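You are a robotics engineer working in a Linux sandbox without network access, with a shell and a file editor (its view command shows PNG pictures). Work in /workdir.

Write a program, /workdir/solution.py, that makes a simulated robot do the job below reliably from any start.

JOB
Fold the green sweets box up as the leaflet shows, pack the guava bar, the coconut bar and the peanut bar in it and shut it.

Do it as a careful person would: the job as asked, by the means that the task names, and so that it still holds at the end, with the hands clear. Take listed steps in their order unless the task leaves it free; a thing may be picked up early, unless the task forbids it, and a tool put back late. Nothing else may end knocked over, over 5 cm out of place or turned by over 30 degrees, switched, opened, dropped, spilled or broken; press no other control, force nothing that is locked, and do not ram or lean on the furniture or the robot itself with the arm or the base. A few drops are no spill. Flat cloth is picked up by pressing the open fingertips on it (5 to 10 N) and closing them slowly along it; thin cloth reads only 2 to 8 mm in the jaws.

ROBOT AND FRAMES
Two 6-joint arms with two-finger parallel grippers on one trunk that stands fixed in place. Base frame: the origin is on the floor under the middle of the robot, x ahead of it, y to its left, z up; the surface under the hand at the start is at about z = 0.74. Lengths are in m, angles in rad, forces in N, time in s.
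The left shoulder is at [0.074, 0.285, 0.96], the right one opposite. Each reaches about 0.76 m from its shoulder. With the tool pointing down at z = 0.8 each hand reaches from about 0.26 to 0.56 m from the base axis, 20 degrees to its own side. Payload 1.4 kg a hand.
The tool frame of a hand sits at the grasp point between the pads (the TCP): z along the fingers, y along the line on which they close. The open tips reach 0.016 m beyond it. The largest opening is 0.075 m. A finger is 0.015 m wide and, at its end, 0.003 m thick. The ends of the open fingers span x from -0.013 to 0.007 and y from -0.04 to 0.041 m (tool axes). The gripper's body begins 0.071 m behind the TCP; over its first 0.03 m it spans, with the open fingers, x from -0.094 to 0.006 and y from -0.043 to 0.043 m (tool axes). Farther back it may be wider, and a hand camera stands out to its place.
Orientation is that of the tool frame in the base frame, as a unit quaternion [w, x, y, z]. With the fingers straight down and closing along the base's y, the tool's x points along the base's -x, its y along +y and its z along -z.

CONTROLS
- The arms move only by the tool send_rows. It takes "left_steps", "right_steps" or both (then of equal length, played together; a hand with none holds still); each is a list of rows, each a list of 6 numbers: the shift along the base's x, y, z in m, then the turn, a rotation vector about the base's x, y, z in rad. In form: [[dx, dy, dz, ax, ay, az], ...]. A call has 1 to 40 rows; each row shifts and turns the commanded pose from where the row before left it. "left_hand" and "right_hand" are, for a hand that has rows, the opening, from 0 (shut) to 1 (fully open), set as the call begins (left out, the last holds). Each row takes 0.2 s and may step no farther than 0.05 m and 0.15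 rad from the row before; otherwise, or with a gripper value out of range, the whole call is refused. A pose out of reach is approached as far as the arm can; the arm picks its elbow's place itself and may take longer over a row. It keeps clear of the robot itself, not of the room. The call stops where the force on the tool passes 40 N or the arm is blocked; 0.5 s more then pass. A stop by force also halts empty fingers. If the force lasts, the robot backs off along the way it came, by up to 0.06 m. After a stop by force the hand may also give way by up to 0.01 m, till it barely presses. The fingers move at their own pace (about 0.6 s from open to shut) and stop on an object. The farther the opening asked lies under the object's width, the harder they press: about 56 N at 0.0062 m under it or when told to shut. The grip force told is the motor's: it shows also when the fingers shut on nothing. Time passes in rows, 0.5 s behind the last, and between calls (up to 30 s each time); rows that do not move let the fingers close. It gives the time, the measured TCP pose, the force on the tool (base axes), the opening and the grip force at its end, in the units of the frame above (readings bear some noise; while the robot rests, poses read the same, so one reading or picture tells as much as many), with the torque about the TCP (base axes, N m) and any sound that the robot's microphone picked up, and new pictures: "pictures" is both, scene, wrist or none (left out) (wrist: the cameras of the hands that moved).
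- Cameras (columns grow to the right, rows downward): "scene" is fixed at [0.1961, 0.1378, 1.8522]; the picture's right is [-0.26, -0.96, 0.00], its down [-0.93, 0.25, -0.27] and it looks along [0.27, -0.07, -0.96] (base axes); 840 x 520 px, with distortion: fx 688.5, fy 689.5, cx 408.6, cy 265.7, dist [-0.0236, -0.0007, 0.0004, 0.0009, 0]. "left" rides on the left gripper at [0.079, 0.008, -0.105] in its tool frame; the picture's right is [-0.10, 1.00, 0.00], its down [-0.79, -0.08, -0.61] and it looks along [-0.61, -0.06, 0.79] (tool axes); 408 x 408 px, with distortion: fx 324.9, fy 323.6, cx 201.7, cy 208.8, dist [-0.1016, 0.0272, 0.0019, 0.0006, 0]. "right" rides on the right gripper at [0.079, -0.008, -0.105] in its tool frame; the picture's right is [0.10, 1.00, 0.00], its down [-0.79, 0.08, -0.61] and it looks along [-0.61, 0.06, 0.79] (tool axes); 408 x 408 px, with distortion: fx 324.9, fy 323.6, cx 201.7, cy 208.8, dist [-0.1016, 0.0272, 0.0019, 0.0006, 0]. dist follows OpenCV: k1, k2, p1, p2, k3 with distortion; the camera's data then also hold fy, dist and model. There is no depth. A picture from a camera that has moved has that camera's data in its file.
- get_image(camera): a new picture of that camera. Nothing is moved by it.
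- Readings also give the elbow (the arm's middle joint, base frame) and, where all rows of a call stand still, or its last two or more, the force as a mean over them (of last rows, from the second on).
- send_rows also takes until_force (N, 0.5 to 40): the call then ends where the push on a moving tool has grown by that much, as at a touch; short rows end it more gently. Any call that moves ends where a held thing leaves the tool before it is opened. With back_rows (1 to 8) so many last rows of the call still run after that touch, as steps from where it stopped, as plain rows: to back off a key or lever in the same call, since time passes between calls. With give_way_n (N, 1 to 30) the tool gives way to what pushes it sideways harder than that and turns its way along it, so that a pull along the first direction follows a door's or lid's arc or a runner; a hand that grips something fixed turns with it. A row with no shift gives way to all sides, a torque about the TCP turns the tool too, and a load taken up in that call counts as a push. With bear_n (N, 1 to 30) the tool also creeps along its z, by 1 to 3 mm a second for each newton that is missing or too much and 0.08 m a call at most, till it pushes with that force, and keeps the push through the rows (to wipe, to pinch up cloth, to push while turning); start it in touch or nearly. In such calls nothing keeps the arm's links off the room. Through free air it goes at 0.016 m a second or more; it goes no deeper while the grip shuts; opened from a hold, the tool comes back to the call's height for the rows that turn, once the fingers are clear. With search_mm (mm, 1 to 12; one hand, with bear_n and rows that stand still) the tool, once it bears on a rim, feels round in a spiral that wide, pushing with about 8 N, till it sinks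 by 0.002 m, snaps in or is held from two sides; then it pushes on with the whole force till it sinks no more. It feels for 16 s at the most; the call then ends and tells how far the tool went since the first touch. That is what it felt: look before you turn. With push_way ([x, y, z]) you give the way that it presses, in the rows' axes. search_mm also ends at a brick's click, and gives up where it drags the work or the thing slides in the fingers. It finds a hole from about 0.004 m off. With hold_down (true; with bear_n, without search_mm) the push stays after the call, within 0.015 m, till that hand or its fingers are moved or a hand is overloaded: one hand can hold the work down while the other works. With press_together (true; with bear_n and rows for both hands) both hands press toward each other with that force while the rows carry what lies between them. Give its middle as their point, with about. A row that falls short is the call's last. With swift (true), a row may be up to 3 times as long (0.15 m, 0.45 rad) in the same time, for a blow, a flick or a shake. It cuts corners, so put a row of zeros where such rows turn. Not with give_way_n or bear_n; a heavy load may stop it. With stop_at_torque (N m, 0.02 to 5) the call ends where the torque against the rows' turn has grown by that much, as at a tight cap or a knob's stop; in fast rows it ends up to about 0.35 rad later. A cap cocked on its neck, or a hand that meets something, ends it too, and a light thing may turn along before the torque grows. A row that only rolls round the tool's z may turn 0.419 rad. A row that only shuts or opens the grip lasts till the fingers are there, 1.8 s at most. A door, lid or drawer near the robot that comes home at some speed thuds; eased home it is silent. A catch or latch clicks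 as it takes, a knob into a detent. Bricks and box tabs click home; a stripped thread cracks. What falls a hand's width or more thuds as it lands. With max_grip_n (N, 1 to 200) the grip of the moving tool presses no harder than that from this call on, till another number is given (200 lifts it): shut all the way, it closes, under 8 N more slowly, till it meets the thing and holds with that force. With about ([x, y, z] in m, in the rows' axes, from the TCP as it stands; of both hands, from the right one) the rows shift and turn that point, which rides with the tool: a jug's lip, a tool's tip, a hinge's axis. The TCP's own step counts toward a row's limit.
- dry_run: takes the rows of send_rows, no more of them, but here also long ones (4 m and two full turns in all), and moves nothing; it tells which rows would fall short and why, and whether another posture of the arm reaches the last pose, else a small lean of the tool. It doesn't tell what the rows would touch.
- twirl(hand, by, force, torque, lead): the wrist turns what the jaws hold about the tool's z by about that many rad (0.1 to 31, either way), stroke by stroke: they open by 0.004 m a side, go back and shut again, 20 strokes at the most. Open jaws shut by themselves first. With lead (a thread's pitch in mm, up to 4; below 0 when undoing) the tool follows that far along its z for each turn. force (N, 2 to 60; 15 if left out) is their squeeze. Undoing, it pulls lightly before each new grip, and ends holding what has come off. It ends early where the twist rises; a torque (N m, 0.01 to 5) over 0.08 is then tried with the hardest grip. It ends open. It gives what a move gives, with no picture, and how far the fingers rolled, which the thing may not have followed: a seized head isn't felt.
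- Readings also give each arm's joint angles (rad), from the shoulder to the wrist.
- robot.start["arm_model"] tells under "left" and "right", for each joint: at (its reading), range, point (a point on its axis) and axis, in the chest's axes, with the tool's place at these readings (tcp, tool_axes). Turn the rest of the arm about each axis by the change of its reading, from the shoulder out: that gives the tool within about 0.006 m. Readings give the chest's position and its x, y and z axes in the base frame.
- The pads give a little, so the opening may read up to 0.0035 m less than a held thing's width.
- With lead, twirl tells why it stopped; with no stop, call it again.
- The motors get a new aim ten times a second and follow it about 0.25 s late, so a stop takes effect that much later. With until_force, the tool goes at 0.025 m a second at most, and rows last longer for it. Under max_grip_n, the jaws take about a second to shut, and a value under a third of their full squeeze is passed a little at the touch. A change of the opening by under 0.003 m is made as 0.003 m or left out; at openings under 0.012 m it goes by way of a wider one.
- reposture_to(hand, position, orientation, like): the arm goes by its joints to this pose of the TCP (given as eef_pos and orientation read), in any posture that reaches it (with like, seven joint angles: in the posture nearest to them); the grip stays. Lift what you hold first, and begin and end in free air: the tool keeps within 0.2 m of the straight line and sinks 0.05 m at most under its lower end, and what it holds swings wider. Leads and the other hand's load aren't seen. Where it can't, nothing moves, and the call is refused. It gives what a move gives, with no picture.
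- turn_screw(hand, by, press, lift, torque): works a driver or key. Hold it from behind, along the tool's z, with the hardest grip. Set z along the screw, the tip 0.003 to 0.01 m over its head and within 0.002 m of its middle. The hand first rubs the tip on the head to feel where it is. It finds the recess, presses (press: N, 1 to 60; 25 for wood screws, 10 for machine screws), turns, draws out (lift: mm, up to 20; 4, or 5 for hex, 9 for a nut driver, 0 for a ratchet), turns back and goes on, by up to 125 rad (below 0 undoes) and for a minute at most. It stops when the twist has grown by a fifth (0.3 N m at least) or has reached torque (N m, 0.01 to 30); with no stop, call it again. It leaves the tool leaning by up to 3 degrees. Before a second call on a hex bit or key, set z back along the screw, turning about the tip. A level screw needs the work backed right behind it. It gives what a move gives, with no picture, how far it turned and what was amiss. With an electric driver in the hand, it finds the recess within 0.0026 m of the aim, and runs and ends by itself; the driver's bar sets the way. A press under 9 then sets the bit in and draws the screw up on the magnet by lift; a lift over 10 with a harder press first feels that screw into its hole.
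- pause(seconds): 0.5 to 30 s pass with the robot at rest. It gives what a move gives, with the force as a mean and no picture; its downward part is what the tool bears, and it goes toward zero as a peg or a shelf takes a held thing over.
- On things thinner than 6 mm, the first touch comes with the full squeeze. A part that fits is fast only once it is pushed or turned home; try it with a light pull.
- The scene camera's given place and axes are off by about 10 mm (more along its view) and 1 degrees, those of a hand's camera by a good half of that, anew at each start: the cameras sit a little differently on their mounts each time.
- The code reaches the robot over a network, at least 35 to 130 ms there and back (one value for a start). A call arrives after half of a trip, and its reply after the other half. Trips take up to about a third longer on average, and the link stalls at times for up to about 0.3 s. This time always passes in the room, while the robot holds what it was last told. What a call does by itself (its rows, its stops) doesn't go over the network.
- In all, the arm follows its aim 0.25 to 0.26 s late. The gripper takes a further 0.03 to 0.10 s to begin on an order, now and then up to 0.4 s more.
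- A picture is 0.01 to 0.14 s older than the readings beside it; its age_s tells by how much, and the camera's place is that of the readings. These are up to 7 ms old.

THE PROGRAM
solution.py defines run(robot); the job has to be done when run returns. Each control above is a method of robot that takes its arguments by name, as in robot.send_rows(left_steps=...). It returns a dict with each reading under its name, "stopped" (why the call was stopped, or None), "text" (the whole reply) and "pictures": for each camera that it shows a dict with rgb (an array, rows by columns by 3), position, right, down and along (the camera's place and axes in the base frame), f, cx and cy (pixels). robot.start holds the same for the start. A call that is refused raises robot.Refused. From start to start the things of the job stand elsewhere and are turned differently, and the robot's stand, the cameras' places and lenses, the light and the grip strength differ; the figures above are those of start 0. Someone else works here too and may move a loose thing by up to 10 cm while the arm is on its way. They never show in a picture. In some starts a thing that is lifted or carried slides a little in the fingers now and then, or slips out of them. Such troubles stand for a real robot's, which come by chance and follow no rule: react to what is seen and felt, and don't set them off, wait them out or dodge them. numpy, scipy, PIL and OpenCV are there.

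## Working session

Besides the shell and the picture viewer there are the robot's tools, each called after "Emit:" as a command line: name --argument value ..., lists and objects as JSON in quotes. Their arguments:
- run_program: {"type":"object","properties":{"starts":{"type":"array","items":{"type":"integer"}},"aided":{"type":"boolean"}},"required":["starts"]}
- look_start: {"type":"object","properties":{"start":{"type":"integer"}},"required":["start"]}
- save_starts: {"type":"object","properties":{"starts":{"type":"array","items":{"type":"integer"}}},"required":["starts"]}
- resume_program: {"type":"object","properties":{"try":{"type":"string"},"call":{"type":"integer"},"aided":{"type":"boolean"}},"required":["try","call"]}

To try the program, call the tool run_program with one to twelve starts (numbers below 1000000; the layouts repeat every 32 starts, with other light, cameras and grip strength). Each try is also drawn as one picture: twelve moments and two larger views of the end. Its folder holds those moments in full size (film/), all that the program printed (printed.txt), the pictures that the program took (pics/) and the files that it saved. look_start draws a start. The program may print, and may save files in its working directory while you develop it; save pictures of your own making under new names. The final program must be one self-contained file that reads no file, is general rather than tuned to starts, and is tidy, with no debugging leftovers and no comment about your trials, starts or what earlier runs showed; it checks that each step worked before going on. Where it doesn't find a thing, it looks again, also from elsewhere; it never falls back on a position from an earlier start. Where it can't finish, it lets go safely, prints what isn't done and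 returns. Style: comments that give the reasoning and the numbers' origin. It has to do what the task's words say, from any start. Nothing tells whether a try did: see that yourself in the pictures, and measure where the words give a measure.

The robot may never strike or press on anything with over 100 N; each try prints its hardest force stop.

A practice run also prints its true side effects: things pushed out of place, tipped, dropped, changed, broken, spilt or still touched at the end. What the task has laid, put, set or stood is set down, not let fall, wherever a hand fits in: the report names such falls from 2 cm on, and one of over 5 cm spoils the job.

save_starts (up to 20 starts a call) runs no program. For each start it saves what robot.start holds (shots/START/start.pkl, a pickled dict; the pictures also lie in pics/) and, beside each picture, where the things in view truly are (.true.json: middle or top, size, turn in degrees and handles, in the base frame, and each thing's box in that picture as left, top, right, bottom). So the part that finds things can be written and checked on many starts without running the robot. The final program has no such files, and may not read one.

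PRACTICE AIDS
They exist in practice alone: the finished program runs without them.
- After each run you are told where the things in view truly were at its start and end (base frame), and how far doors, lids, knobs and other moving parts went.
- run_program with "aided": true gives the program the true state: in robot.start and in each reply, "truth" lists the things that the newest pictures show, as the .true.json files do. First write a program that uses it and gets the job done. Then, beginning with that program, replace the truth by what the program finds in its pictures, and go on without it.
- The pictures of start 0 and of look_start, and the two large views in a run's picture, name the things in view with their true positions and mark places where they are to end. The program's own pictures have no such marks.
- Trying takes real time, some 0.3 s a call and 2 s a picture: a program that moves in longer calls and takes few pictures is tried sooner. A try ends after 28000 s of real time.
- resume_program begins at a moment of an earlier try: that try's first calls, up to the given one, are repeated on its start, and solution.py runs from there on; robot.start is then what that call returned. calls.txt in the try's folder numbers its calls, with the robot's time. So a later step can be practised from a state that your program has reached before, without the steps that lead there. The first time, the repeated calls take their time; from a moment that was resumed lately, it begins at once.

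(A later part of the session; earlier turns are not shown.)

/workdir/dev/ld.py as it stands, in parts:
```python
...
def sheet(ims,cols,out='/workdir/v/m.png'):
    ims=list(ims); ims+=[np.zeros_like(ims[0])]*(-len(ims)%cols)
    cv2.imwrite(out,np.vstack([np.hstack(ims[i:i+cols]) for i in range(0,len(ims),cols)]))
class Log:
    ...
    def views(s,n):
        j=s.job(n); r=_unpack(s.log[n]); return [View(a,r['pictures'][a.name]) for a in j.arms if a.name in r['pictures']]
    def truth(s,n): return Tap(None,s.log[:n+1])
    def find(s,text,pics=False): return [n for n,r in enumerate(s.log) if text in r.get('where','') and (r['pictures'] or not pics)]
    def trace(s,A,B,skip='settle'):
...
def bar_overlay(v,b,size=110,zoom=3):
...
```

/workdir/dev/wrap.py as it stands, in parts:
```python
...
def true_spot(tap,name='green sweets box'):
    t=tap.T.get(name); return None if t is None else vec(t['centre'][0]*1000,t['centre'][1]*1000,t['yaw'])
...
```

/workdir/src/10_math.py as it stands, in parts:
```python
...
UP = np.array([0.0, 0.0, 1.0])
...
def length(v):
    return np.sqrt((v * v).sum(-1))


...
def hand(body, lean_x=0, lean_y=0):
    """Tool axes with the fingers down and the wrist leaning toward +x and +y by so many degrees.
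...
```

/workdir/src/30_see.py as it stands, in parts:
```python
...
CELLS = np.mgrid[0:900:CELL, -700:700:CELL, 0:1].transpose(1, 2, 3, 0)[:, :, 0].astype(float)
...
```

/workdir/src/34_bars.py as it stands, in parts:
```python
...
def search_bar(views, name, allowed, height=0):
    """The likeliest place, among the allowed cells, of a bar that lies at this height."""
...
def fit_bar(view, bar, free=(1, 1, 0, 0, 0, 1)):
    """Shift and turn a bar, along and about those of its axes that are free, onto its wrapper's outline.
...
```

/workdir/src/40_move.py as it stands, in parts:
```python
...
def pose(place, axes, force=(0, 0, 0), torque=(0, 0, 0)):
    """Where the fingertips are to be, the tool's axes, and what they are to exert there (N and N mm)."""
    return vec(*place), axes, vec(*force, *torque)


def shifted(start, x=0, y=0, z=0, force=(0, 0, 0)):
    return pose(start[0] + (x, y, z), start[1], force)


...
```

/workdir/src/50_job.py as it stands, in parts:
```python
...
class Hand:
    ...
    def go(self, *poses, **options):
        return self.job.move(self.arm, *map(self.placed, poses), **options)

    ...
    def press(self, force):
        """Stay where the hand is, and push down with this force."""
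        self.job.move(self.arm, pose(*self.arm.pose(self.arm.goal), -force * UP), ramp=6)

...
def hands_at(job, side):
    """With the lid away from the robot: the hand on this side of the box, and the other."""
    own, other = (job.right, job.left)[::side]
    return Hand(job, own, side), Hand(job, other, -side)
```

View /workdir/v/leaf.png

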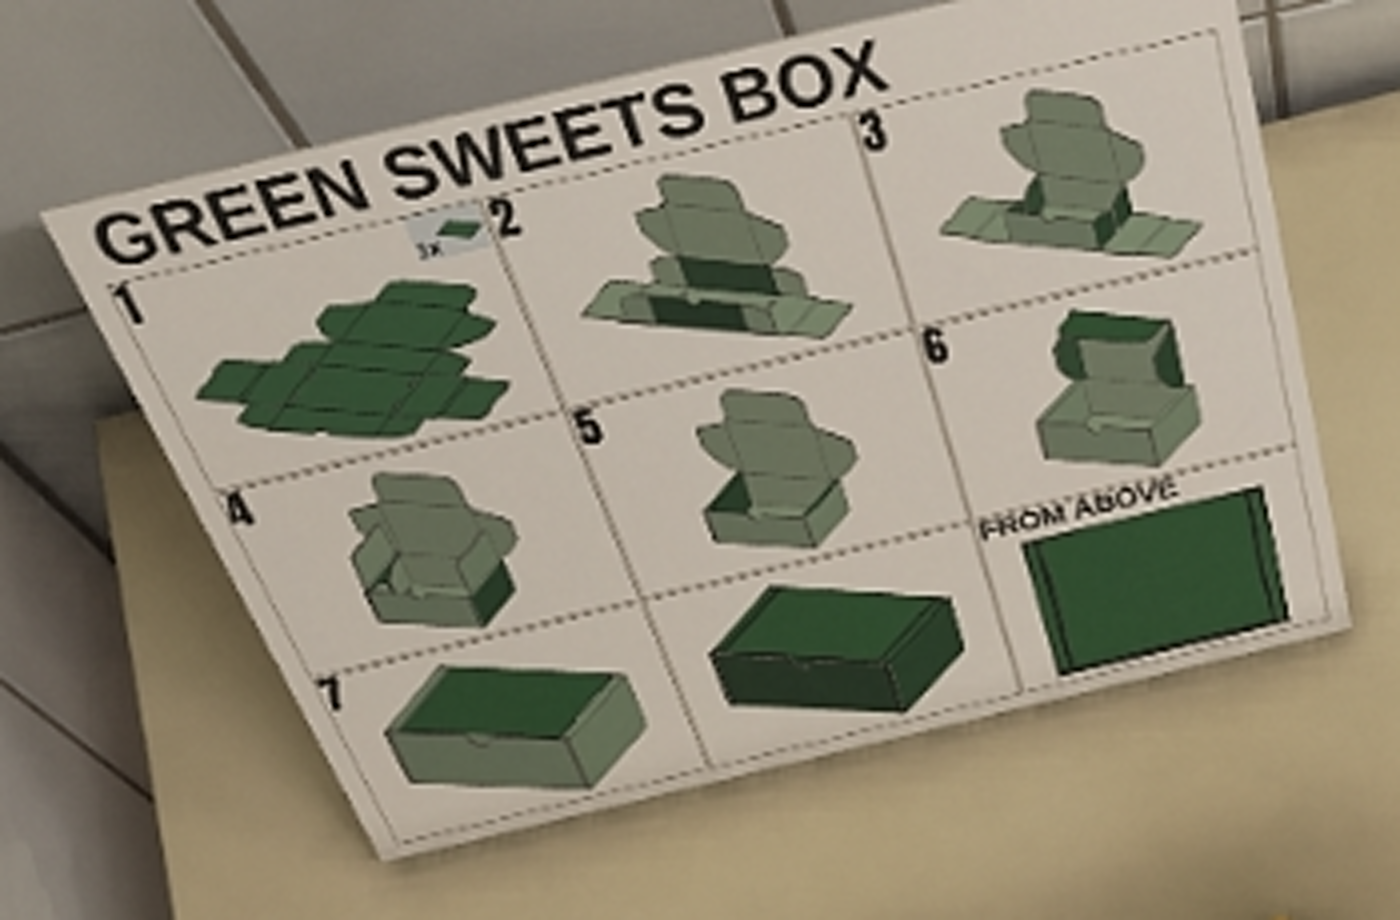

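View /workdir/v/m.png

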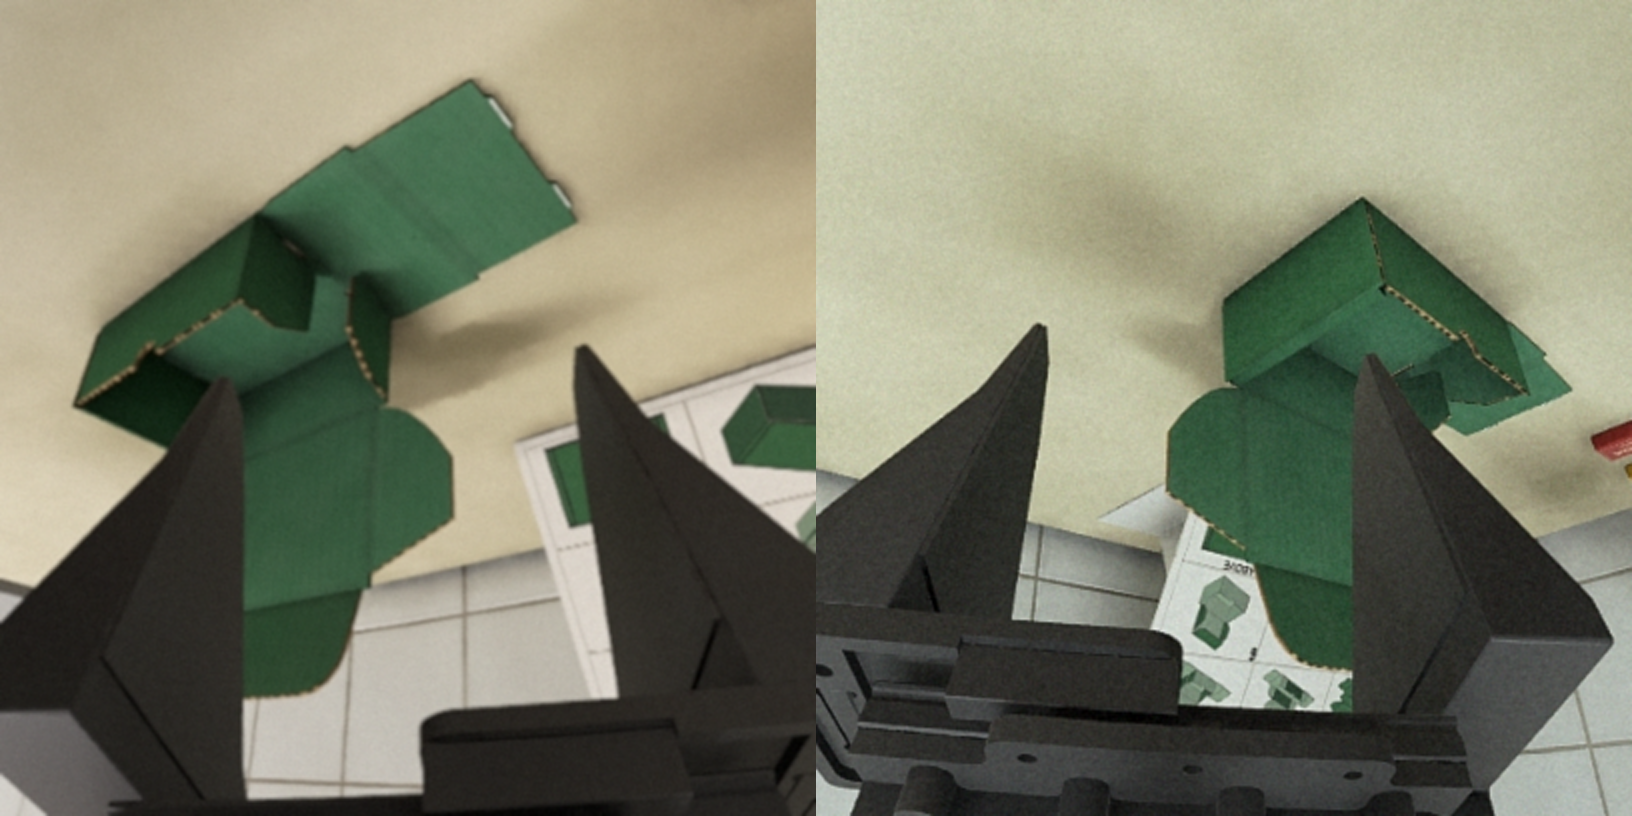

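```bash
cd /workdir && cat dev/wrap.py dev/hooks.py dev/build.sh dev/e | cut -c1-240
```

```text
# ================================================================ development wrapper
import pickle, time, traceback, copy, sys
np.set_printoptions(suppress=True,precision=1,linewidth=200)
def _pack(r):
    r=dict(r); r['pictures']={k:{**p,'rgb':cv2.imencode('.png',p['rgb'])[1]} for k,p in (r.get('pictures') or {}).items() if k!='scene'}; return r
def _unpack(r):
    r=dict(r); r['pictures']={k:{**p,'rgb':cv2.imdecode(p['rgb'],1)} for k,p in r['pictures'].items()}; return r
_ARM='errors table_colour carries command goal lead bias push q width grip'.split()
def snap(job):
    plain={k:v for k,v in job.__dict__.items() if k not in 'robot left right arms box table bars tips sightings'.split()}
    return copy.deepcopy(dict(plain=plain,arms=[{k:getattr(a,k) for k in _ARM} for a in job.arms],box=(job.box.spot,job.box.angles),
        bars={n:(b.place,b.axes) for n,b in job.bars.items()},stage=TAP.stage))
def restore(job,s,log):
    s=copy.deepcopy(s); s['plain'].pop('heard',0); job.__dict__.update(s['plain'])
    for a,d in zip(job.arms,s['arms']): a.__dict__.update(d)
    job.box=Box(*s['box'][0],s['box'][1]); job.bars={n:Bar(n,*b) for n,b in s['bars'].items()}
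    job.table=Table.__new__(Table); job.table.__dict__.update(log[0].get('table',{}))
class Tap:
    def __init__(s,robot,old=None):
        s.robot=robot; s.log=old or [_pack(robot.start)]; s.start=_unpack(s.log[0]); s.stage=0; s.job=None
        s.Refused=robot.Refused if robot else KeyboardInterrupt; s.A={}; s.T={}; s.live=True
        for r in s.log: s.note(r)
    @property
    def n(s): return len(s.log)-1
    def note(s,r):
        s.last=r
        for t in r.get('truth',[]):
            if 'now' in t and t['name'][17:] in LONG: s.A[LONG[t['name'][17:]]]=t['now']
            elif 'centre' in t: s.T[t['name']]=t
    def send_rows(s,**k):
        r=_pack(s.robot.send_rows(**k)); r['call']=k; r['state']=snap(s.job); f=sys._getframe(1); w=[]
        while f and len(w)<2:
            if f.f_code.co_name not in ('play','move','go','move_both','g','travel','approach'): w.append(f'{f.f_code.co_name}:{f.f_lineno-f.f_code.co_firstlineno}')
            f=f.f_back
        r['where']=' '.join(w)
        if r['stopped'] or 'short by' in r['text']:
            t=[l for l in r['text'].split('\n') if 'short by' in l or 'stopped in' in l][0]
            print(len(s.log),'STOP',w[0],t.replace('out of reach, approached as far as the arm can','').replace('the force on the tool passed its limit at','').split('(the readings')[0][:130])
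        if r.get('heard'): print(len(s.log),'heard',r['heard'])
        s.log.append(r); r=_unpack(r); s.note(r); return r
LONG={'front wall':'front','back wall':'back','lid':'lid','tuck flap':'tuck'}
for s_,n_ in ((1,'right'),(-1,'left')):
    LONG|={f'{n_} outer wall':('outer',s_),f'{n_} wall top':('top',s_),f'{n_} inner wall':('inner',s_),f'{n_} front ear':('front ear',s_),f'{n_} back ear':('back ear',s_),f'{n_} lid wing':('wing',s_)}
def short(k): return k[0].upper() if isinstance(k,str) else ('R' if k[1]>0 else 'L')+''.join(w[0] for w in k[0].split()).upper()
def fmt(A,lim=2.5): return ' '.join(f'{short(k)}{A[k]:.0f}' for k in CREASES if abs(A.get(k,0))>lim)
def true_spot(tap,name='green sweets box'):
    t=tap.T.get(name); return None if t is None else vec(t['centre'][0]*1000,t['centre'][1]*1000,t['yaw'])
_run=run; STAGES='prepare fold_walls fold_sides pack_bars shut_box'.split()
def run(robot):
    global TAP
    old=None
    if robot.start['t']>0:
        import glob,os
        for d in sorted(glob.glob('/workdir/runs/*/calls.txt'))[::-1]:
            d=os.path.dirname(d)
            if any(f" {robot.start['t']+e:.1f} s" in open(d+'/calls.txt').read() for e in (0,-.1,.1)) and os.path.exists(d+'/log.pkl'):
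                lg=pickle.load(open(d+'/log.pkl','rb')); k=[i for i,r in enumerate(lg) if all(np.allclose(r[q],robot.start[q],rtol=0,atol=e) for q,e in (('t',.25),('left_eef_pos',.002),('right_eef_pos',.002)))]
                if k and 'state' in lg[k[0]]: old=lg[:k[0]+1]; break
        assert old,[robot.start[q] for q in ('t','left_eef_pos','right_eef_pos')]
        if any(old[-1][q]!=robot.start[q] for q in ('t','left_eef_pos')): print([(old[-1][q],robot.start[q]) for q in ('t','left_eef_pos')])
    TAP=Tap(robot,old); s0=old and (old[-1].get('after') or old[-1]['state']); init=Job.__init__
    def init2(job,r):
        init(job,r); TAP.job=job
        if old:
            restore(job,s0,old)
            for a in job.arms: a.read(old[-1])
    Job.__init__=init2
    for i,name in enumerate(STAGES):
        def stage(job,i=i,f=globals()[name]):
            TAP.stage=i
            if old and 'exp' in globals():
                if i==s0['stage']: exp(job)
            elif (not old or i>=s0['stage']) and i<=globals().get('LAST',9): f(job)
        globals()[name]=stage
    try: _run(TAP)
    except Exception: traceback.print_exc(limit=-4,file=sys.stdout)
    finally:
        if TAP.job.table: TAP.log[0]['table']=TAP.job.table.__dict__
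        pickle.dump(TAP.log,open('log.pkl','wb')); print('calls',TAP.n,'t',TAP.last['t'])
def _hook(cls,name,after):
    f=getattr(cls,name) if cls else globals()[name]
    def g(*a,**k):
        r=f(*a,**k); after(r,*a,**k); TAP.log[-1]['after']=snap(TAP.job)
        return r
    setattr(cls,name,g) if cls else globals().__setitem__(name,g)
def _n(v): return ','.join('%.0f'%u for u in v)
_last={}
def _state(job):
    t=true_spot(TAP); e=job.box.spot; A=job.box.angles
    s=f'{TAP.n} t{TAP.last["t"]:.0f} {_n(e)}'
    if t is not None: s+=f' d{_n(np.r_[(e-t)[:2],wrap(e[2]-t[2])])}'
    for k in CREASES:
        a,b=A[k],TAP.A.get(k,A[k])
        if abs(a-b)>8: s+=f' {short(k)}{a:.0f}!{b:.0f}'
        elif abs(b-_last.get(k,0))>4: s+=f' {short(k)}{b:.0f}'; _last[k]=b
    return s
_hook(Job,'attempt',lambda r,job,what,step:print(step.__name__[:4] if 0 else ' '.join(w for w in what.split() if w not in('the','a'))[:14],_state(job)))
_hook(Job,'calibrate',lambda r,job,*a:print('cal',_state(job),len(job.sightings[-1][1])))
def _bars(job):
    return ' '.join(f'{n[0]}({_n(b.spot)})'+(f'd({_n((b.spot-t)[:2])})' if (t:=true_spot(TAP,n+" bar")) is not None and length((b.spot-t)[:2])>20 else '') for n,b in job.bars.items())
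_hook(Job,'find_bars',lambda r,job,*a:print(TAP.n,'bars',_bars(job)) if TAP.n<20 or 'd(' in _bars(job) else None)
_hook(None,'choose_stations',lambda r,job:print('W',job.crosswise) if length(job.crosswise-CROSSWISE) else None)
_hook(None,'park',lambda r,job,name,needed:print(TAP.n,'parked',name[0],_n(job.bars[name].spot)))
_hook(Job,'see',lambda r,job,*a:print(f'({r.seen}/{r.missing})',end=' ') if r.missing>0.12*r.seen else None)
#!/bin/bash
# build.sh final | build.sh [extra.py]
cd /workdir
if [ "$1" = final ]; then cat src/*.py > solution.py; exit; fi
cat src/*.py $1 dev/wrap.py dev/hooks.py > solution.py
python -c "import ast;ast.parse(open('solution.py').read())"
#!/bin/bash
cd /workdir; { echo "import sys; sys.path.insert(0,'/workdir/dev'); from ed import *"; cat; } > /tmp/ed1.py; python /tmp/ed1.py && dev/build.sh "$@"
```

```bash
cd /workdir && cat > dev/f1.py <<'E'
def show(job,tag,s=1):
    A=TAP.A; a=job.right if s>0 else job.left; p=(a.pose()[0]-job.box.place)@job.box.axes
    print(TAP.n,tag,p.round(1),'w%.1f'%a.width,'g%.0f'%TAP.last[a.name+'_grip_force'],'O%.1f T%.1f I%.1f sum%.1f'%(A['outer',s],A['top',s],A['inner',s],A['outer',s]+A['top',s]+A['inner',s]),'B%.1f F%.1f'%(A['back'],A['front']),'Fz%.0f'%TAP.last[a.name+'_ft_force'][2])
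def exp(job):
    worker,holder=hands_at(job,1); astride=hand(90,0,-28)
    show(job,'start')
    holder.press(0); show(job,'unpress')
    p=pose((79,-3,10),astride)
    worker.go(p,opening=0,max_grip_n=8,wait=3); show(job,'light')
    for f in (6,12,18,24):
        worker.go(shifted(p,force=-f*UP),wait=1); show(job,f'F{f}')
    worker.go(p,wait=1); show(job,'F0')
    worker.go(p,opening=35,max_grip_n=200,wait=2); show(job,'open')
E
dev/build.sh dev/f1.py
```

```text
(no output)
```

Emit:
resume_program --try "053_start0" --call 277 --aided true

```text
start 0: the program ran to its end; ended at 705 s after 8 calls; force stops 0; side effects: db box left back ear is still touched; picture: runs/054_start0/film.png
truly, at the start (base frame, m): green sweets box middle [0.427, -0.183, 0.741], turned -154.0 degrees; guava bar middle [0.351, 0.144, 0.748], turned 18.0 degrees; green sweets box inside top [0.429, -0.187, 0.743], turned -154.0 degrees; coconut bar middle [0.343, -0.395, 0.748], turned 85.0 degrees; peanut bar middle [0.501, 0.091, 0.748], turned 39.0 degrees; green sweets box right front ear middle [0.295, -0.152, 0.741], turned to -0.0 degrees (shut 90.0, open 0.0); green sweets box right wall top middle [0.293, -0.25, 0.741], turned to 0.0 degrees (shut 90.0, open 0.0); green sweets box right outer wall middle [0.324, -0.234, 0.741], turned to -0.0 degrees (shut 90.0, open 0.0); green sweets box right inner wall middle [0.262, -0.265, 0.741], turned to 0.0 degrees (shut 90.0, open 0.0); green sweets box front wall middle [0.388, -0.105, 0.741], turned to 0.0 degrees (shut 90.0, open 0.0); green sweets box right back ear middle [0.372, -0.307, 0.741], turned to 0.0 degrees (shut 90.0, open 0.0); green sweets box left front ear middle [0.482, -0.059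, 0.741], turned to -0.0 degrees (shut 90.0, open 0.0); green sweets box back wall middle [0.466, -0.262, 0.741], turned to -0.0 degrees (shut 90.0, open 0.0); green sweets box right lid wing middle [0.42, -0.382, 0.741], turned to 0.0 degrees (shut 90.0, open 0.0); green sweets box left outer wall middle [0.53, -0.132, 0.741], turned to -0.0 degrees (shut 90.0, open 0.0); green sweets box lid middle [0.505, -0.339, 0.741], turned to -0.0 degrees (shut 90.0, open 0.0)
truly, at the end (base frame, m): green sweets box middle [0.419, -0.019, 0.742], turned -92.0 degrees; guava bar middle [0.361, 0.32, 0.748], turned 0.0 degrees; green sweets box inside top [0.423, -0.019, 0.743], turned -92.0 degrees; coconut bar middle [0.366, -0.495, 0.748], turned -180.0 degrees; peanut bar middle [0.366, 0.423, 0.748], turned 0.0 degrees; green sweets box right outer wall middle [0.416, -0.102, 0.773], turned to 89.6 degrees (shut 90.0, open 0.0); green sweets box right inner wall middle [0.416, -0.095, 0.775], turned to 98.0 degrees (shut 90.0, open 0.0); green sweets box left back ear middle [0.454, 0.067, 0.772], turned to 74.3 degrees (shut 90.0, open 0.0); green sweets box right front ear middle [0.385, -0.098, 0.772], turned to 89.5 degrees (shut 90.0, open 0.0); green sweets box right wall top middle [0.416, -0.099, 0.805], turned to 81.3 degrees (shut 90.0, open 0.0); green sweets box left outer wall middle [0.423, 0.096, 0.742], turned to 0.1 degrees (shut 90.0, open 0.0); green sweets box left wall top middle [0.424, 0.131, 0.742], turned to 0.7 degrees (shut 90.0, open 0.0); green sweets box left lid wing middle [0.481, 0.074, 0.86], turned to 0.2 degrees (shut 90.0, open 0.0); green sweets box left inner wall middle [0.425, 0.165, 0.743], turned to -0.0 degrees (shut 90.0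, open 0.0); green sweets box front wall middle [0.362, -0.017, 0.773], turned to 89.9 degrees (shut 90.0, open 0.0); green sweets box back wall middle [0.476, -0.021, 0.773], turned to 89.3 degrees (shut 90.0, open 0.0)
truly, parts that move: green sweets box right front ear turns from 90 (shut) to 0 (open) degrees: -0 at the start, -31.5 to 172 on the way, 89.5 at the end; green sweets box right wall top turns from 90 (shut) to 0 (open) degrees: 0 at the start, 0 to 81.3 on the way, 81.3 at the end; green sweets box right outer wall turns from 90 (shut) to 0 (open) degrees: -0 at the start, -0.2 to 90.4 on the way, 89.6 at the end; green sweets box right inner wall turns from 90 (shut) to 0 (open) degrees: 0 at the start, 0 to 110.9 on the way, 98 at the end; green sweets box front wall turns from 90 (shut) to 0 (open) degrees: 0 at the start, 0 to 89.9 on the way, 89.9 at the end; green sweets box right back ear turns from 90 (shut) to 0 (open) degrees: 0 at the start, -5.8 to 158.8 on the way, 89.5 at the end; green sweets box left front ear turns from 90 (shut) to 0 (open) degrees: -0 at the start, -30.9 to 172 on the way, 97.2 at the end; green sweets box back wall turns from 90 (shut) to 0 (open) degrees: -0 at the start, -0 to 89.4 on the way, 89.3 at the end
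[(692.8, 692.8), ([0.4286, 0.0729, 0.7772], [0.4286, 0.0731, 0.7774])]
277 start [76.9  4.6 20.7] w8.7 g56 O90.0 T69.2 I110.9 sum270.1 B89.3 F89.9 Fz2
278 unpress [78.5  5.4 20.9] w8.7 g56 O90.0 T69.2 I110.4 sum269.6 B89.4 F89.9 Fz1
279 light [77.   4.6 20.9] w9.3 g10 O90.0 T69.2 I110.2 sum269.4 B89.4 F89.9 Fz2
280 F6 [77.7  3.5 19. ] w9.3 g9 O89.9 T69.2 I108.0 sum267.1 B89.4 F89.9 Fz8
281 F12 [77.   2.6 17.3] w9.3 g10 O89.7 T69.2 I101.8 sum260.7 B89.4 F89.9 Fz12
282 heard click, click
282 F18 [77.9  0.6 13.5] w9.6 g10 O89.7 T69.2 I99.8 sum258.7 B89.4 F89.9 Fz14
283 F24 [79.5 -6.9  1.6] w9.9 g5 O89.7 T69.2 I99.0 sum257.9 B89.3 F89.9 Fz15
284 F0 [78.4 -0.8  8.1] w9.9 g5 O89.7 T69.2 I99.0 sum257.9 B89.3 F89.9 Fz-2
285 open [79.2 -2.6  8.9] w34.7 g0 O89.6 T69.2 I98.0 sum256.8 B89.3 F89.9 Fz-1
The box is folded, packed and shut.
calls 285 t 704.6
```

```bash
cd /workdir && dev/x <<'E'
L=Log('053'); L.trace(301,331)
E
dev/x <<'E'
L=Log('051_start15'); 
ns=[n for n in L.find('pick_up',True)][:6]; print(ns)
L.trace(ns[0]-1,ns[1]+1)
ims=[]
for n in ns[:4]:
    j=L.job(n); v,=L.views(n); T=L.truth(n)
    name='coconut'; aim=j.bars[name].spot
    near = (length(CELLS - aim * (1, 1, 0)) < 40) & (j.table.support > 10)
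    b0=search_bar([v], name, near); b,clear,edges=fit_bar(v,b0)
    print(n,aim,b0.spot,b.spot,round(clear,2),edges,true_spot(T,'coconut bar'))
    ims.append(bar_overlay(v,b,size=240,zoom=2))
sheet(ims,2)
E
```

```text
301 pinch:3 L -117,-63,121 g -119,-65,124 F 0,0,1 w45 box 423,-19,-91,1,0  
302 pinch:4 L -104,-25,78 g -106,-26,81 F -1,-2,0 w45  
303 pinch:4 L -104,-23,80 g -106,-26,81 F -1,-1,-0 w45  
306 settle:8 L -107,-27,80 g -106,-26,81 F 1,0,-1 w45  
307 pinch:5 L -90,23,35 g -92,20,30 F -1,-3,2 w45 B84  
311 settle:8 L -89,21,32 g -92,20,30 F -0,1,2 w45  
312 pinch:7 L -89,22,33 g -92,20,30 F 0,0,2 w2 LFE95 box 422,-19,-93,1,1  
313 pinch_back_ear:7 L -89,24,34 g -92,20,30 F -1,-1,0 w2  
314 press:2 L -89,19,28 g -92,20,30 F -1,-3,12 w2  
315 fold_side:12 R 71,-44,111 g 75,-42,110 F 0,1,1 w60 RO51 RT52 RI64  
316 fold_side:13 R 92,-30,40 g 70,-15,40 F 2,-3,2 w60 RBE76 RO17 RT74 RI56  
317 fold_side:16 R 67,-4,14 g 72,-3,10 F 1,-2,2 w36 RFE98 RBE90 RO28 RT86 RI97  
318 fold_side:17 R 69,-4,14 g 79,-3,10 F -4,0,2 w2 RFE100 RBE101 RT81  
319 release:2 L -101,8,13 g -92,20,30 F -0,1,-2 w16 LFE98  
320 draw_back:3 L -105,-15,77 g -102,-11,81 F 1,2,-1 w16  
321 draw_back:3 L -116,-47,128 g -112,-42,131 F 1,1,0 w16 box 424,-19,-94,1,0  
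322 rest:4 L -443,-138,226 g -442,-129,230 F 1,-2,-0 w16  
324 settle:8 L -441,-129,229 g -442,-129,230 F 0,-3,-1 w16  
325 release:2 R 72,-4,14 g 79,-3,10 F -2,-1,1 w16 box 424,-21,-94,1,0  
326 draw_back:3 R 76,-29,66 g 79,-25,66 F -1,3,-1 w16 box 421,-26,-94,0,0  
327 draw_back:3 R 77,-48,122 g 79,-47,122 F 1,0,-1 w16  
328 rest:4 R 396,-118,231 g 398,-116,230 F -1,-3,-2 w16  
329 settle:8 R 398,-115,230 g 398,-116,230 F 0,0,0 w16  
330 look:10 L -216,-94,196 g -224,-94,190 F 0,2,-1 w75 R 225,-87,193 g 228,-86,190 F -0,3,1 w75  
331 pinch:3 L -115,-55,138 g -119,-50,137 F -0,0,1 w45  
[15, 17, 30, 34, 48, 50]
14 rest:4 R 265,336,231 g 262,334,230 F -0,-0,-1 w75 box 458,-19,-160,0,0  
15 pick_up:12 R 110,312,64 g 108,314,63 F 3,-1,-0 w68  
16 pick_up:13 R 109,314,27 g 109,316,27 F -0,-0,0 w68  
17 pick_up:15  
18 release:2 L -5,-472,236 g -4,-469,235 F 2,1,-1 w75  
15 [ 480. -348.    6.] [ 480. -352.    6.] [ 480.  -349.9    3.6] 0.83 4 [ 465. -351. -177.]
17 [ 480.  -349.9    3.6] [ 476. -352.    6.] [ 480.2 -351.6    2.7] 0.04 4 [ 465. -351. -177.]
30 [ 480. -348.    6.] [ 480. -352.    6.] [ 479.7 -351.1    3.4] 0.83 4 [ 465. -351. -177.]
34 [ 479.7 -351.1    3.4] [ 476. -352.    6.] [ 480.4 -351.3    3.5] 0.04 4 [ 465. -351. -177.]
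```

View /workdir/v/m.png

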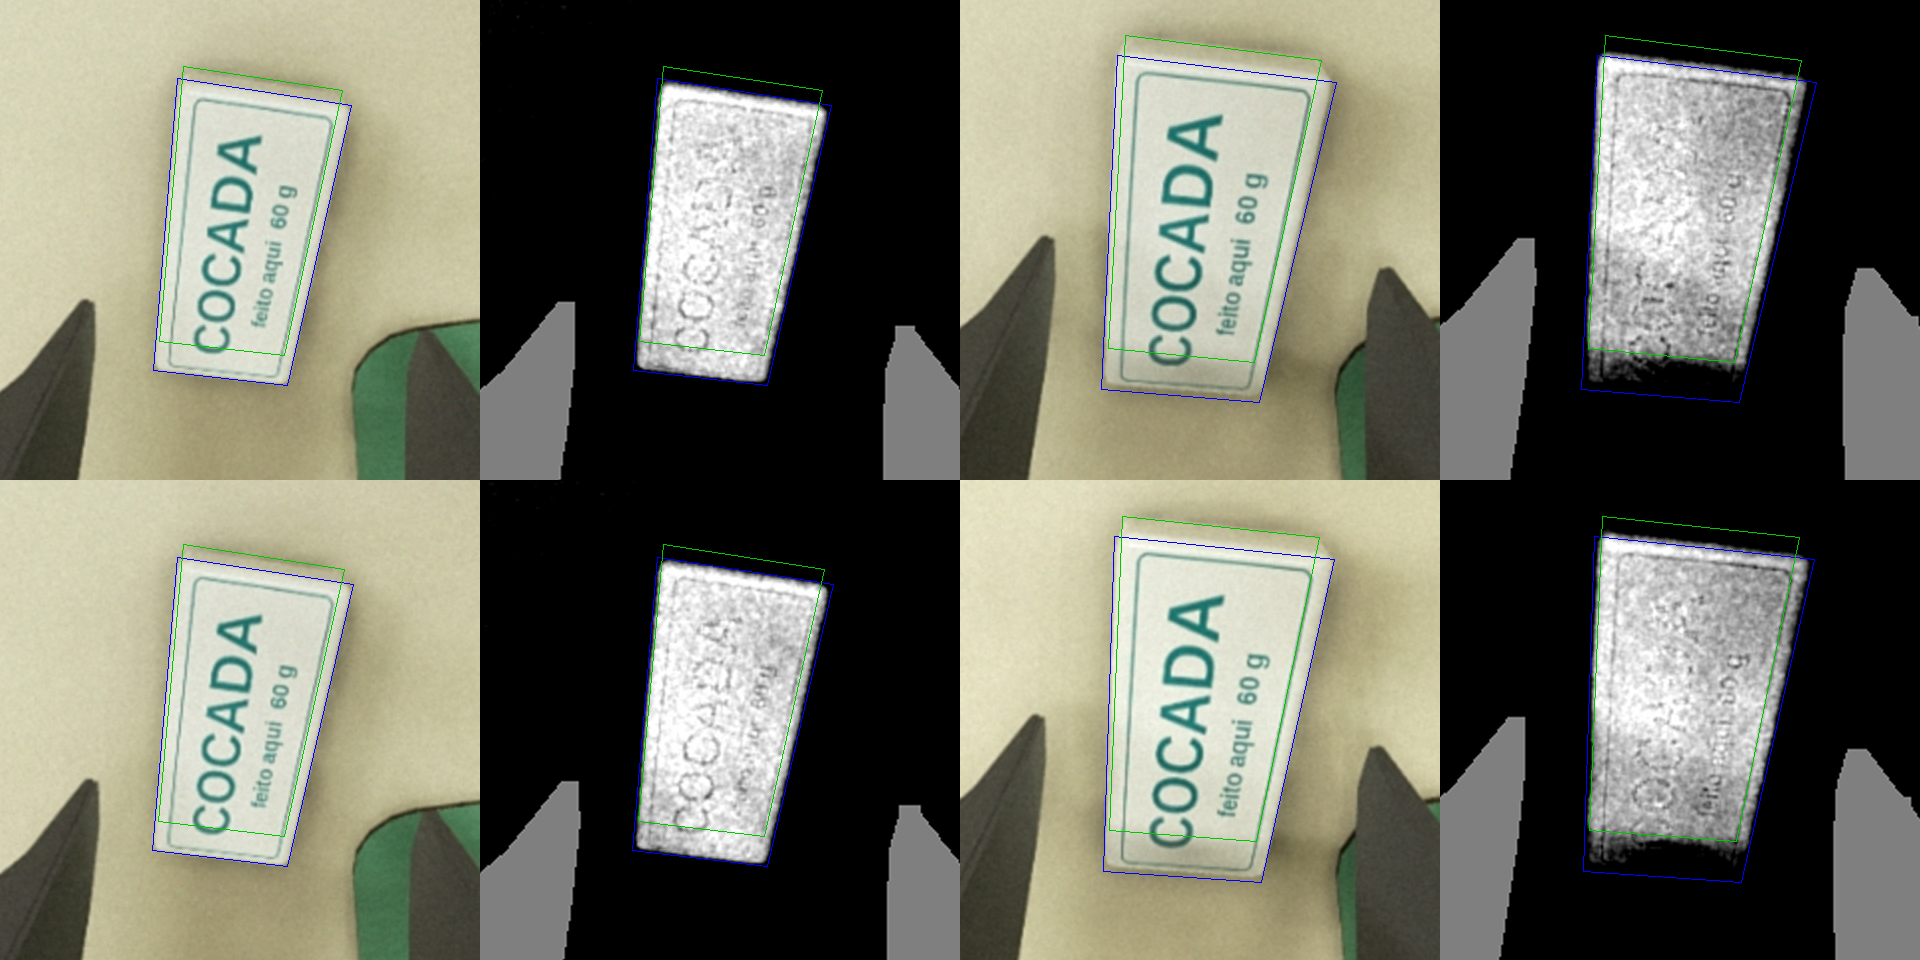

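```bash
cd /workdir && cat src/62_arrange.py && sed -n 1,200p src/45_table.py
```

```text
# ---------------------------------------------------------------- arranging the table

# The front and back walls are raised with the blank lying crosswise, the lid to the right, so that each
# wall faces one arm. For the rest the lid points away from the robot, and each side faces one arm.
CROSSWISE = vec(390, 20, -183)
LENGTHWISE = vec(420, -20, -90)


def choose_stations(job):
    """Shift both places of work toward the robot or its right, if things stand near them."""
    outline = outline_of(Box(0, 0, 0))
    swept = np.vstack([laid(outline, CROSSWISE),
                       *laid(outline[outline[:, 1] < 175], between(CROSSWISE, LENGTHWISE, 8))])
    shifts = np.mgrid[-40:1:10, -60:1:20].reshape(2, -1).T
    tight = np.maximum(0, 35 - job.table.room[cell_of(swept + shifts[:, None])].min(1))
    shift = vec(*shifts[(tight + length(shifts) / 10).argmin()], 0)
    job.crosswise, job.lengthwise = CROSSWISE + shift, LENGTHWISE + shift


def needed_room(job, spots=None):
    """A map of the distance from all that the blank and the low parts of the hands will pass over.

    spots: the way that the flat blank has still to go; None when the walls are up.
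    """
    def lane(x, y, spot):
        return laid(np.mgrid[x[0]:x[1]:8, y[0]:y[1]:8].reshape(2, -1).T, spot)

    flat, points = Box(0, 0, 0).points(), [lane((-290, 291), (-70, 71), job.lengthwise),
                                           lane((-190, 191), (-130, 131), job.lengthwise)]
    if spots is not None:
        points += [*laid(flat, spots), lane((-100, 41), (-190, 401), job.crosswise), laid(flat, job.crosswise),
                   *laid(flat[flat[:, 1] < 120], between(job.crosswise, job.lengthwise, 12))]
    return distance_to(np.vstack(points))


def make_room(job, needed):
    """Move aside the bars that lie in the way."""
    for name in sorted(job.bars, key=lambda name: -abs(job.bars[name].place[1])):
        for _ in range(4):
            if needed[cell_of(job.bars[name].points())].min() < 12:
                if not job.tried(f"move the {name} bar aside", lambda job: park(job, name, needed)):
                    job.find_bars()


def is_at(job, spot, distance=15, degrees=6):
    return length((job.box.spot - spot)[:2]) < distance and abs(wrap(job.box.spot[2] - spot[2])) < degrees


def slide_blank(job):
    """Slide the flat blank a stretch toward its crosswise place, with a fingertip of each hand on it."""
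    spots = route(job.box, job.crosswise, job.table.room)
    make_room(job, needed_room(job, spots))
    # The hands get in each other's way beyond 70 degrees. The soft arms lag by about 5 mm and 4 degrees.
    spots = spots[:sum(np.ptp(spots[:count + 1, 2]) <= 70 for count in range(len(spots)))]
    spots = np.vstack([spots, spots[-1] + np.clip(spots[-1] - spots[-2], (-4, -4, -4), (4, 4, 4))])
    inner = FACES[0][ndimage.distance_transform_edt(PLAN >= 0)[tuple((FACES[0][:, 1::-1] * 2 + 600).astype(int).T)] > 30]
    tracks, press, friction = laid(inner, spots), 7, 0.45
    stages = []
    for arm in job.arms:
        ideal = np.c_[np.clip(spots[:, 0] + 10, 370, 440), spots[:, 1] + 105 * arm.side]
        reach = length(tracks - arm.points[0, :2]).max(0)
        awkward = np.maximum(reach - 550, 0) + np.maximum(335 - tracks[..., 0].min(0), 0)
        best = (length(tracks - ideal[:, None]).max(0) + 3 * awkward).argmin()
        track = np.c_[tracks[:, best], np.full(len(spots), CARD - 1)]
        # The wrists lean apart, and toward their shoulders where the way is far.
        toward = unit(arm.points[0, :2] - track[:, :2].mean(0)) * np.clip((reach[best] - 430) / 5, 0, 28)
        axes = hand(-20 * arm.side, toward[0], (15 + 0.6 * abs(toward[1])) * arm.side)
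        pulls = unit(np.gradient(track, axis=0)) * friction * press - press * UP
        first, last = pose(track[0], axes), pose(track[-1], axes)
        stages.append(([shifted(first, z=70), shifted(first, z=30)], [first, shifted(first, force=-press * UP)],
                       [pose(point, axes, pull) for point, pull in zip(track, pulls)]
                       + [shifted(last, force=-press * UP), last, shifted(last, z=60)]))
    above, down, along = zip(*stages)
    job.confirm(job.move_both(*above, opening=0, look=True), loose=8)
    job.move_both(*down, step=6)
    job.move_both(*along, step=20, ramp=8)        # one row for each spot, so the hands keep in step
    job.box = Box(*spots[-2])


def carry_box(job):
    """Take the box by its front wall to its lengthwise place."""
    holder, spots = Hand(job, job.right), route(job.box, job.lengthwise, job.table.room)
    job.working = {"front": 88}
    job.rest(job.left)
    holder.pinch_front(20, lean=20)
    held = pose((20, -57, 42), hand(180, 20))
    poses = [holder.placed(shifted(held, z=2), Box(*spot)) for spot in spots]
    job.move(job.right, *poses, shifted(poses[-1], z=-2), step=15)
    job.box = Box(*spots[-1], job.box.angles)
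    holder.let_go()


# ---------------------------------------------------------------- room on the table

def distance_to(points):
    """A map of how far each cell is from the nearest of these points."""
    empty = np.ones(CELLS.shape[:2], bool)
    empty[cell_of(points)] = False
    return ndimage.distance_transform_edt(empty) * CELL


class Table:
    """Maps of the table without the box and the bars, from views of it while the blank is flat.

    room: how far each cell is from anything that stands on the table or was not seen.
    support: how far it is from that and from the table's edge.
    """

    def __init__(self, views, blank):
        bare = ndimage.binary_opening(from_above(views, [verdict(view, "table") for view in views]) > 0, np.ones((4, 4)))
        under = distance_to(blank.points()) < 11
        patches = ndimage.label(bare | under)[0]
        bare &= patches == patches[cell_of(blank.place)]
        # Patches that are narrower than two bars are bars, shade or glare.
        other = ~bare & ~under
        other &= ndimage.maximum_filter(ndimage.minimum_filter(other, 25), 35)
        # Between the table's near edge and the robot's trunk is only air.
        top = np.zeros(bare.shape, np.uint8)
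        cv2.fillConvexPoly(top, cv2.convexHull(np.argwhere(bare)[:, ::-1].astype(np.int32)), 1)
        air = (np.cumsum(top, 0) < 9) & (CELLS[..., 0] > 110) & (CELLS[..., 0] < 400)
        self.room = ndimage.distance_transform_edt(~other | air) * CELL
        self.support = ndimage.distance_transform_edt(~other & (top > 0)) * CELL


def outside_of_hand(opening):
    """Points on the outside of a hand, in the tool's frame from the fingertips (measured in pictures)."""
    fin = ((0, -4), (8, -11), (16, -19), (27, -31), (38, -43), (48, -59), (58, -75), (66, -94))    # depth, slant
    fingers = [(x, side * (opening / 2 + thick), -depth) for depth, slant in fin for x in np.linspace(slant, 7, 5)
               for side in SIDES for thick in (0, 3 + 0.22 * depth)]
    blocks = np.mgrid[-94:7:6j, -43:43:5j, -87:-86], np.mgrid[70:100:3j, -23:23:3j, -148:-116:2j], \
        np.mgrid[-75:-13:3j, -31:31:3j, -230:-120:4j]        # the gripper's body, the camera and the wrist
    return np.vstack([fingers, *(block.reshape(3, -1).T for block in blocks)])


UNKNOWN = 1000.0                    # the height given to all that is neither bare table nor the box or a bar


def too_low(goal, heights, opening=75):
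    """By how much a hand at this pose would have to rise to clear a map of heights."""
    points = outside_of_hand(opening) @ goal[1].T + goal[0]
    return (heights[cell_of(points)] - np.maximum(points[:, 2], 0)).max()


def between(start, end, count):
    """So many spots (x, y, turn) evenly along the way from start to end, both included; these may be stacks."""
    way = (end - start) * (1, 1, 0) + wrap(end - start) * UP
    return start[..., None, :] + way[..., None, :] * np.linspace(0, 1, count)[:, None]


def laid(points, spots):
    """Where points of a thing come to lie when it is at each of these spots."""
    turned = np.exp(1j * np.radians(spots[..., 2:])) * (points[:, 0] + 1j * points[:, 1])
    return np.stack([turned.real, turned.imag], -1) + spots[..., None, :2]


def outline_of(box):
    """Some points of the box's cut edges, in its own frame."""
    return Box(0, 0, 0, box.angles).edges()[EDGES[3]][::5]


def route(box, goal, room):
    """Spots along a short way for the box, with one bend in it, that keeps its outline off things."""
    start, outline = box.spot, outline_of(box)
    bends = np.vstack([goal, np.mgrid[310:471:40, -240:121:40, -180:180:15].reshape(3, -1).T])
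    ways = np.concatenate([between(start, bends, 8), between(bends, goal, 8)[:, 1:]], 1)
    rims = laid(outline, ways)
    travel = length(np.diff(rims, axis=1)).max(2)
    tight = np.maximum(0, 45 - room[cell_of(rims[:, 1:])]) / 10
    bend = ways[(travel * (1 + tight.max(2) ** 2 + 0.1 * (tight ** 2).sum(2))).sum(1).argmin(), 7]
    legs = [(a, b, length(np.diff(laid(outline, between(a, b, 8)), axis=0)).sum(0).max())
            for a, b in ((start, bend), (bend, goal))]
    spots = np.vstack([start, *(between(a, b, int(rim / 15) + 2)[1:] for a, b, rim in legs if rim > 1)])
    spots[:, 2] = np.unwrap(spots[:, 2], period=360)
    return spots
```

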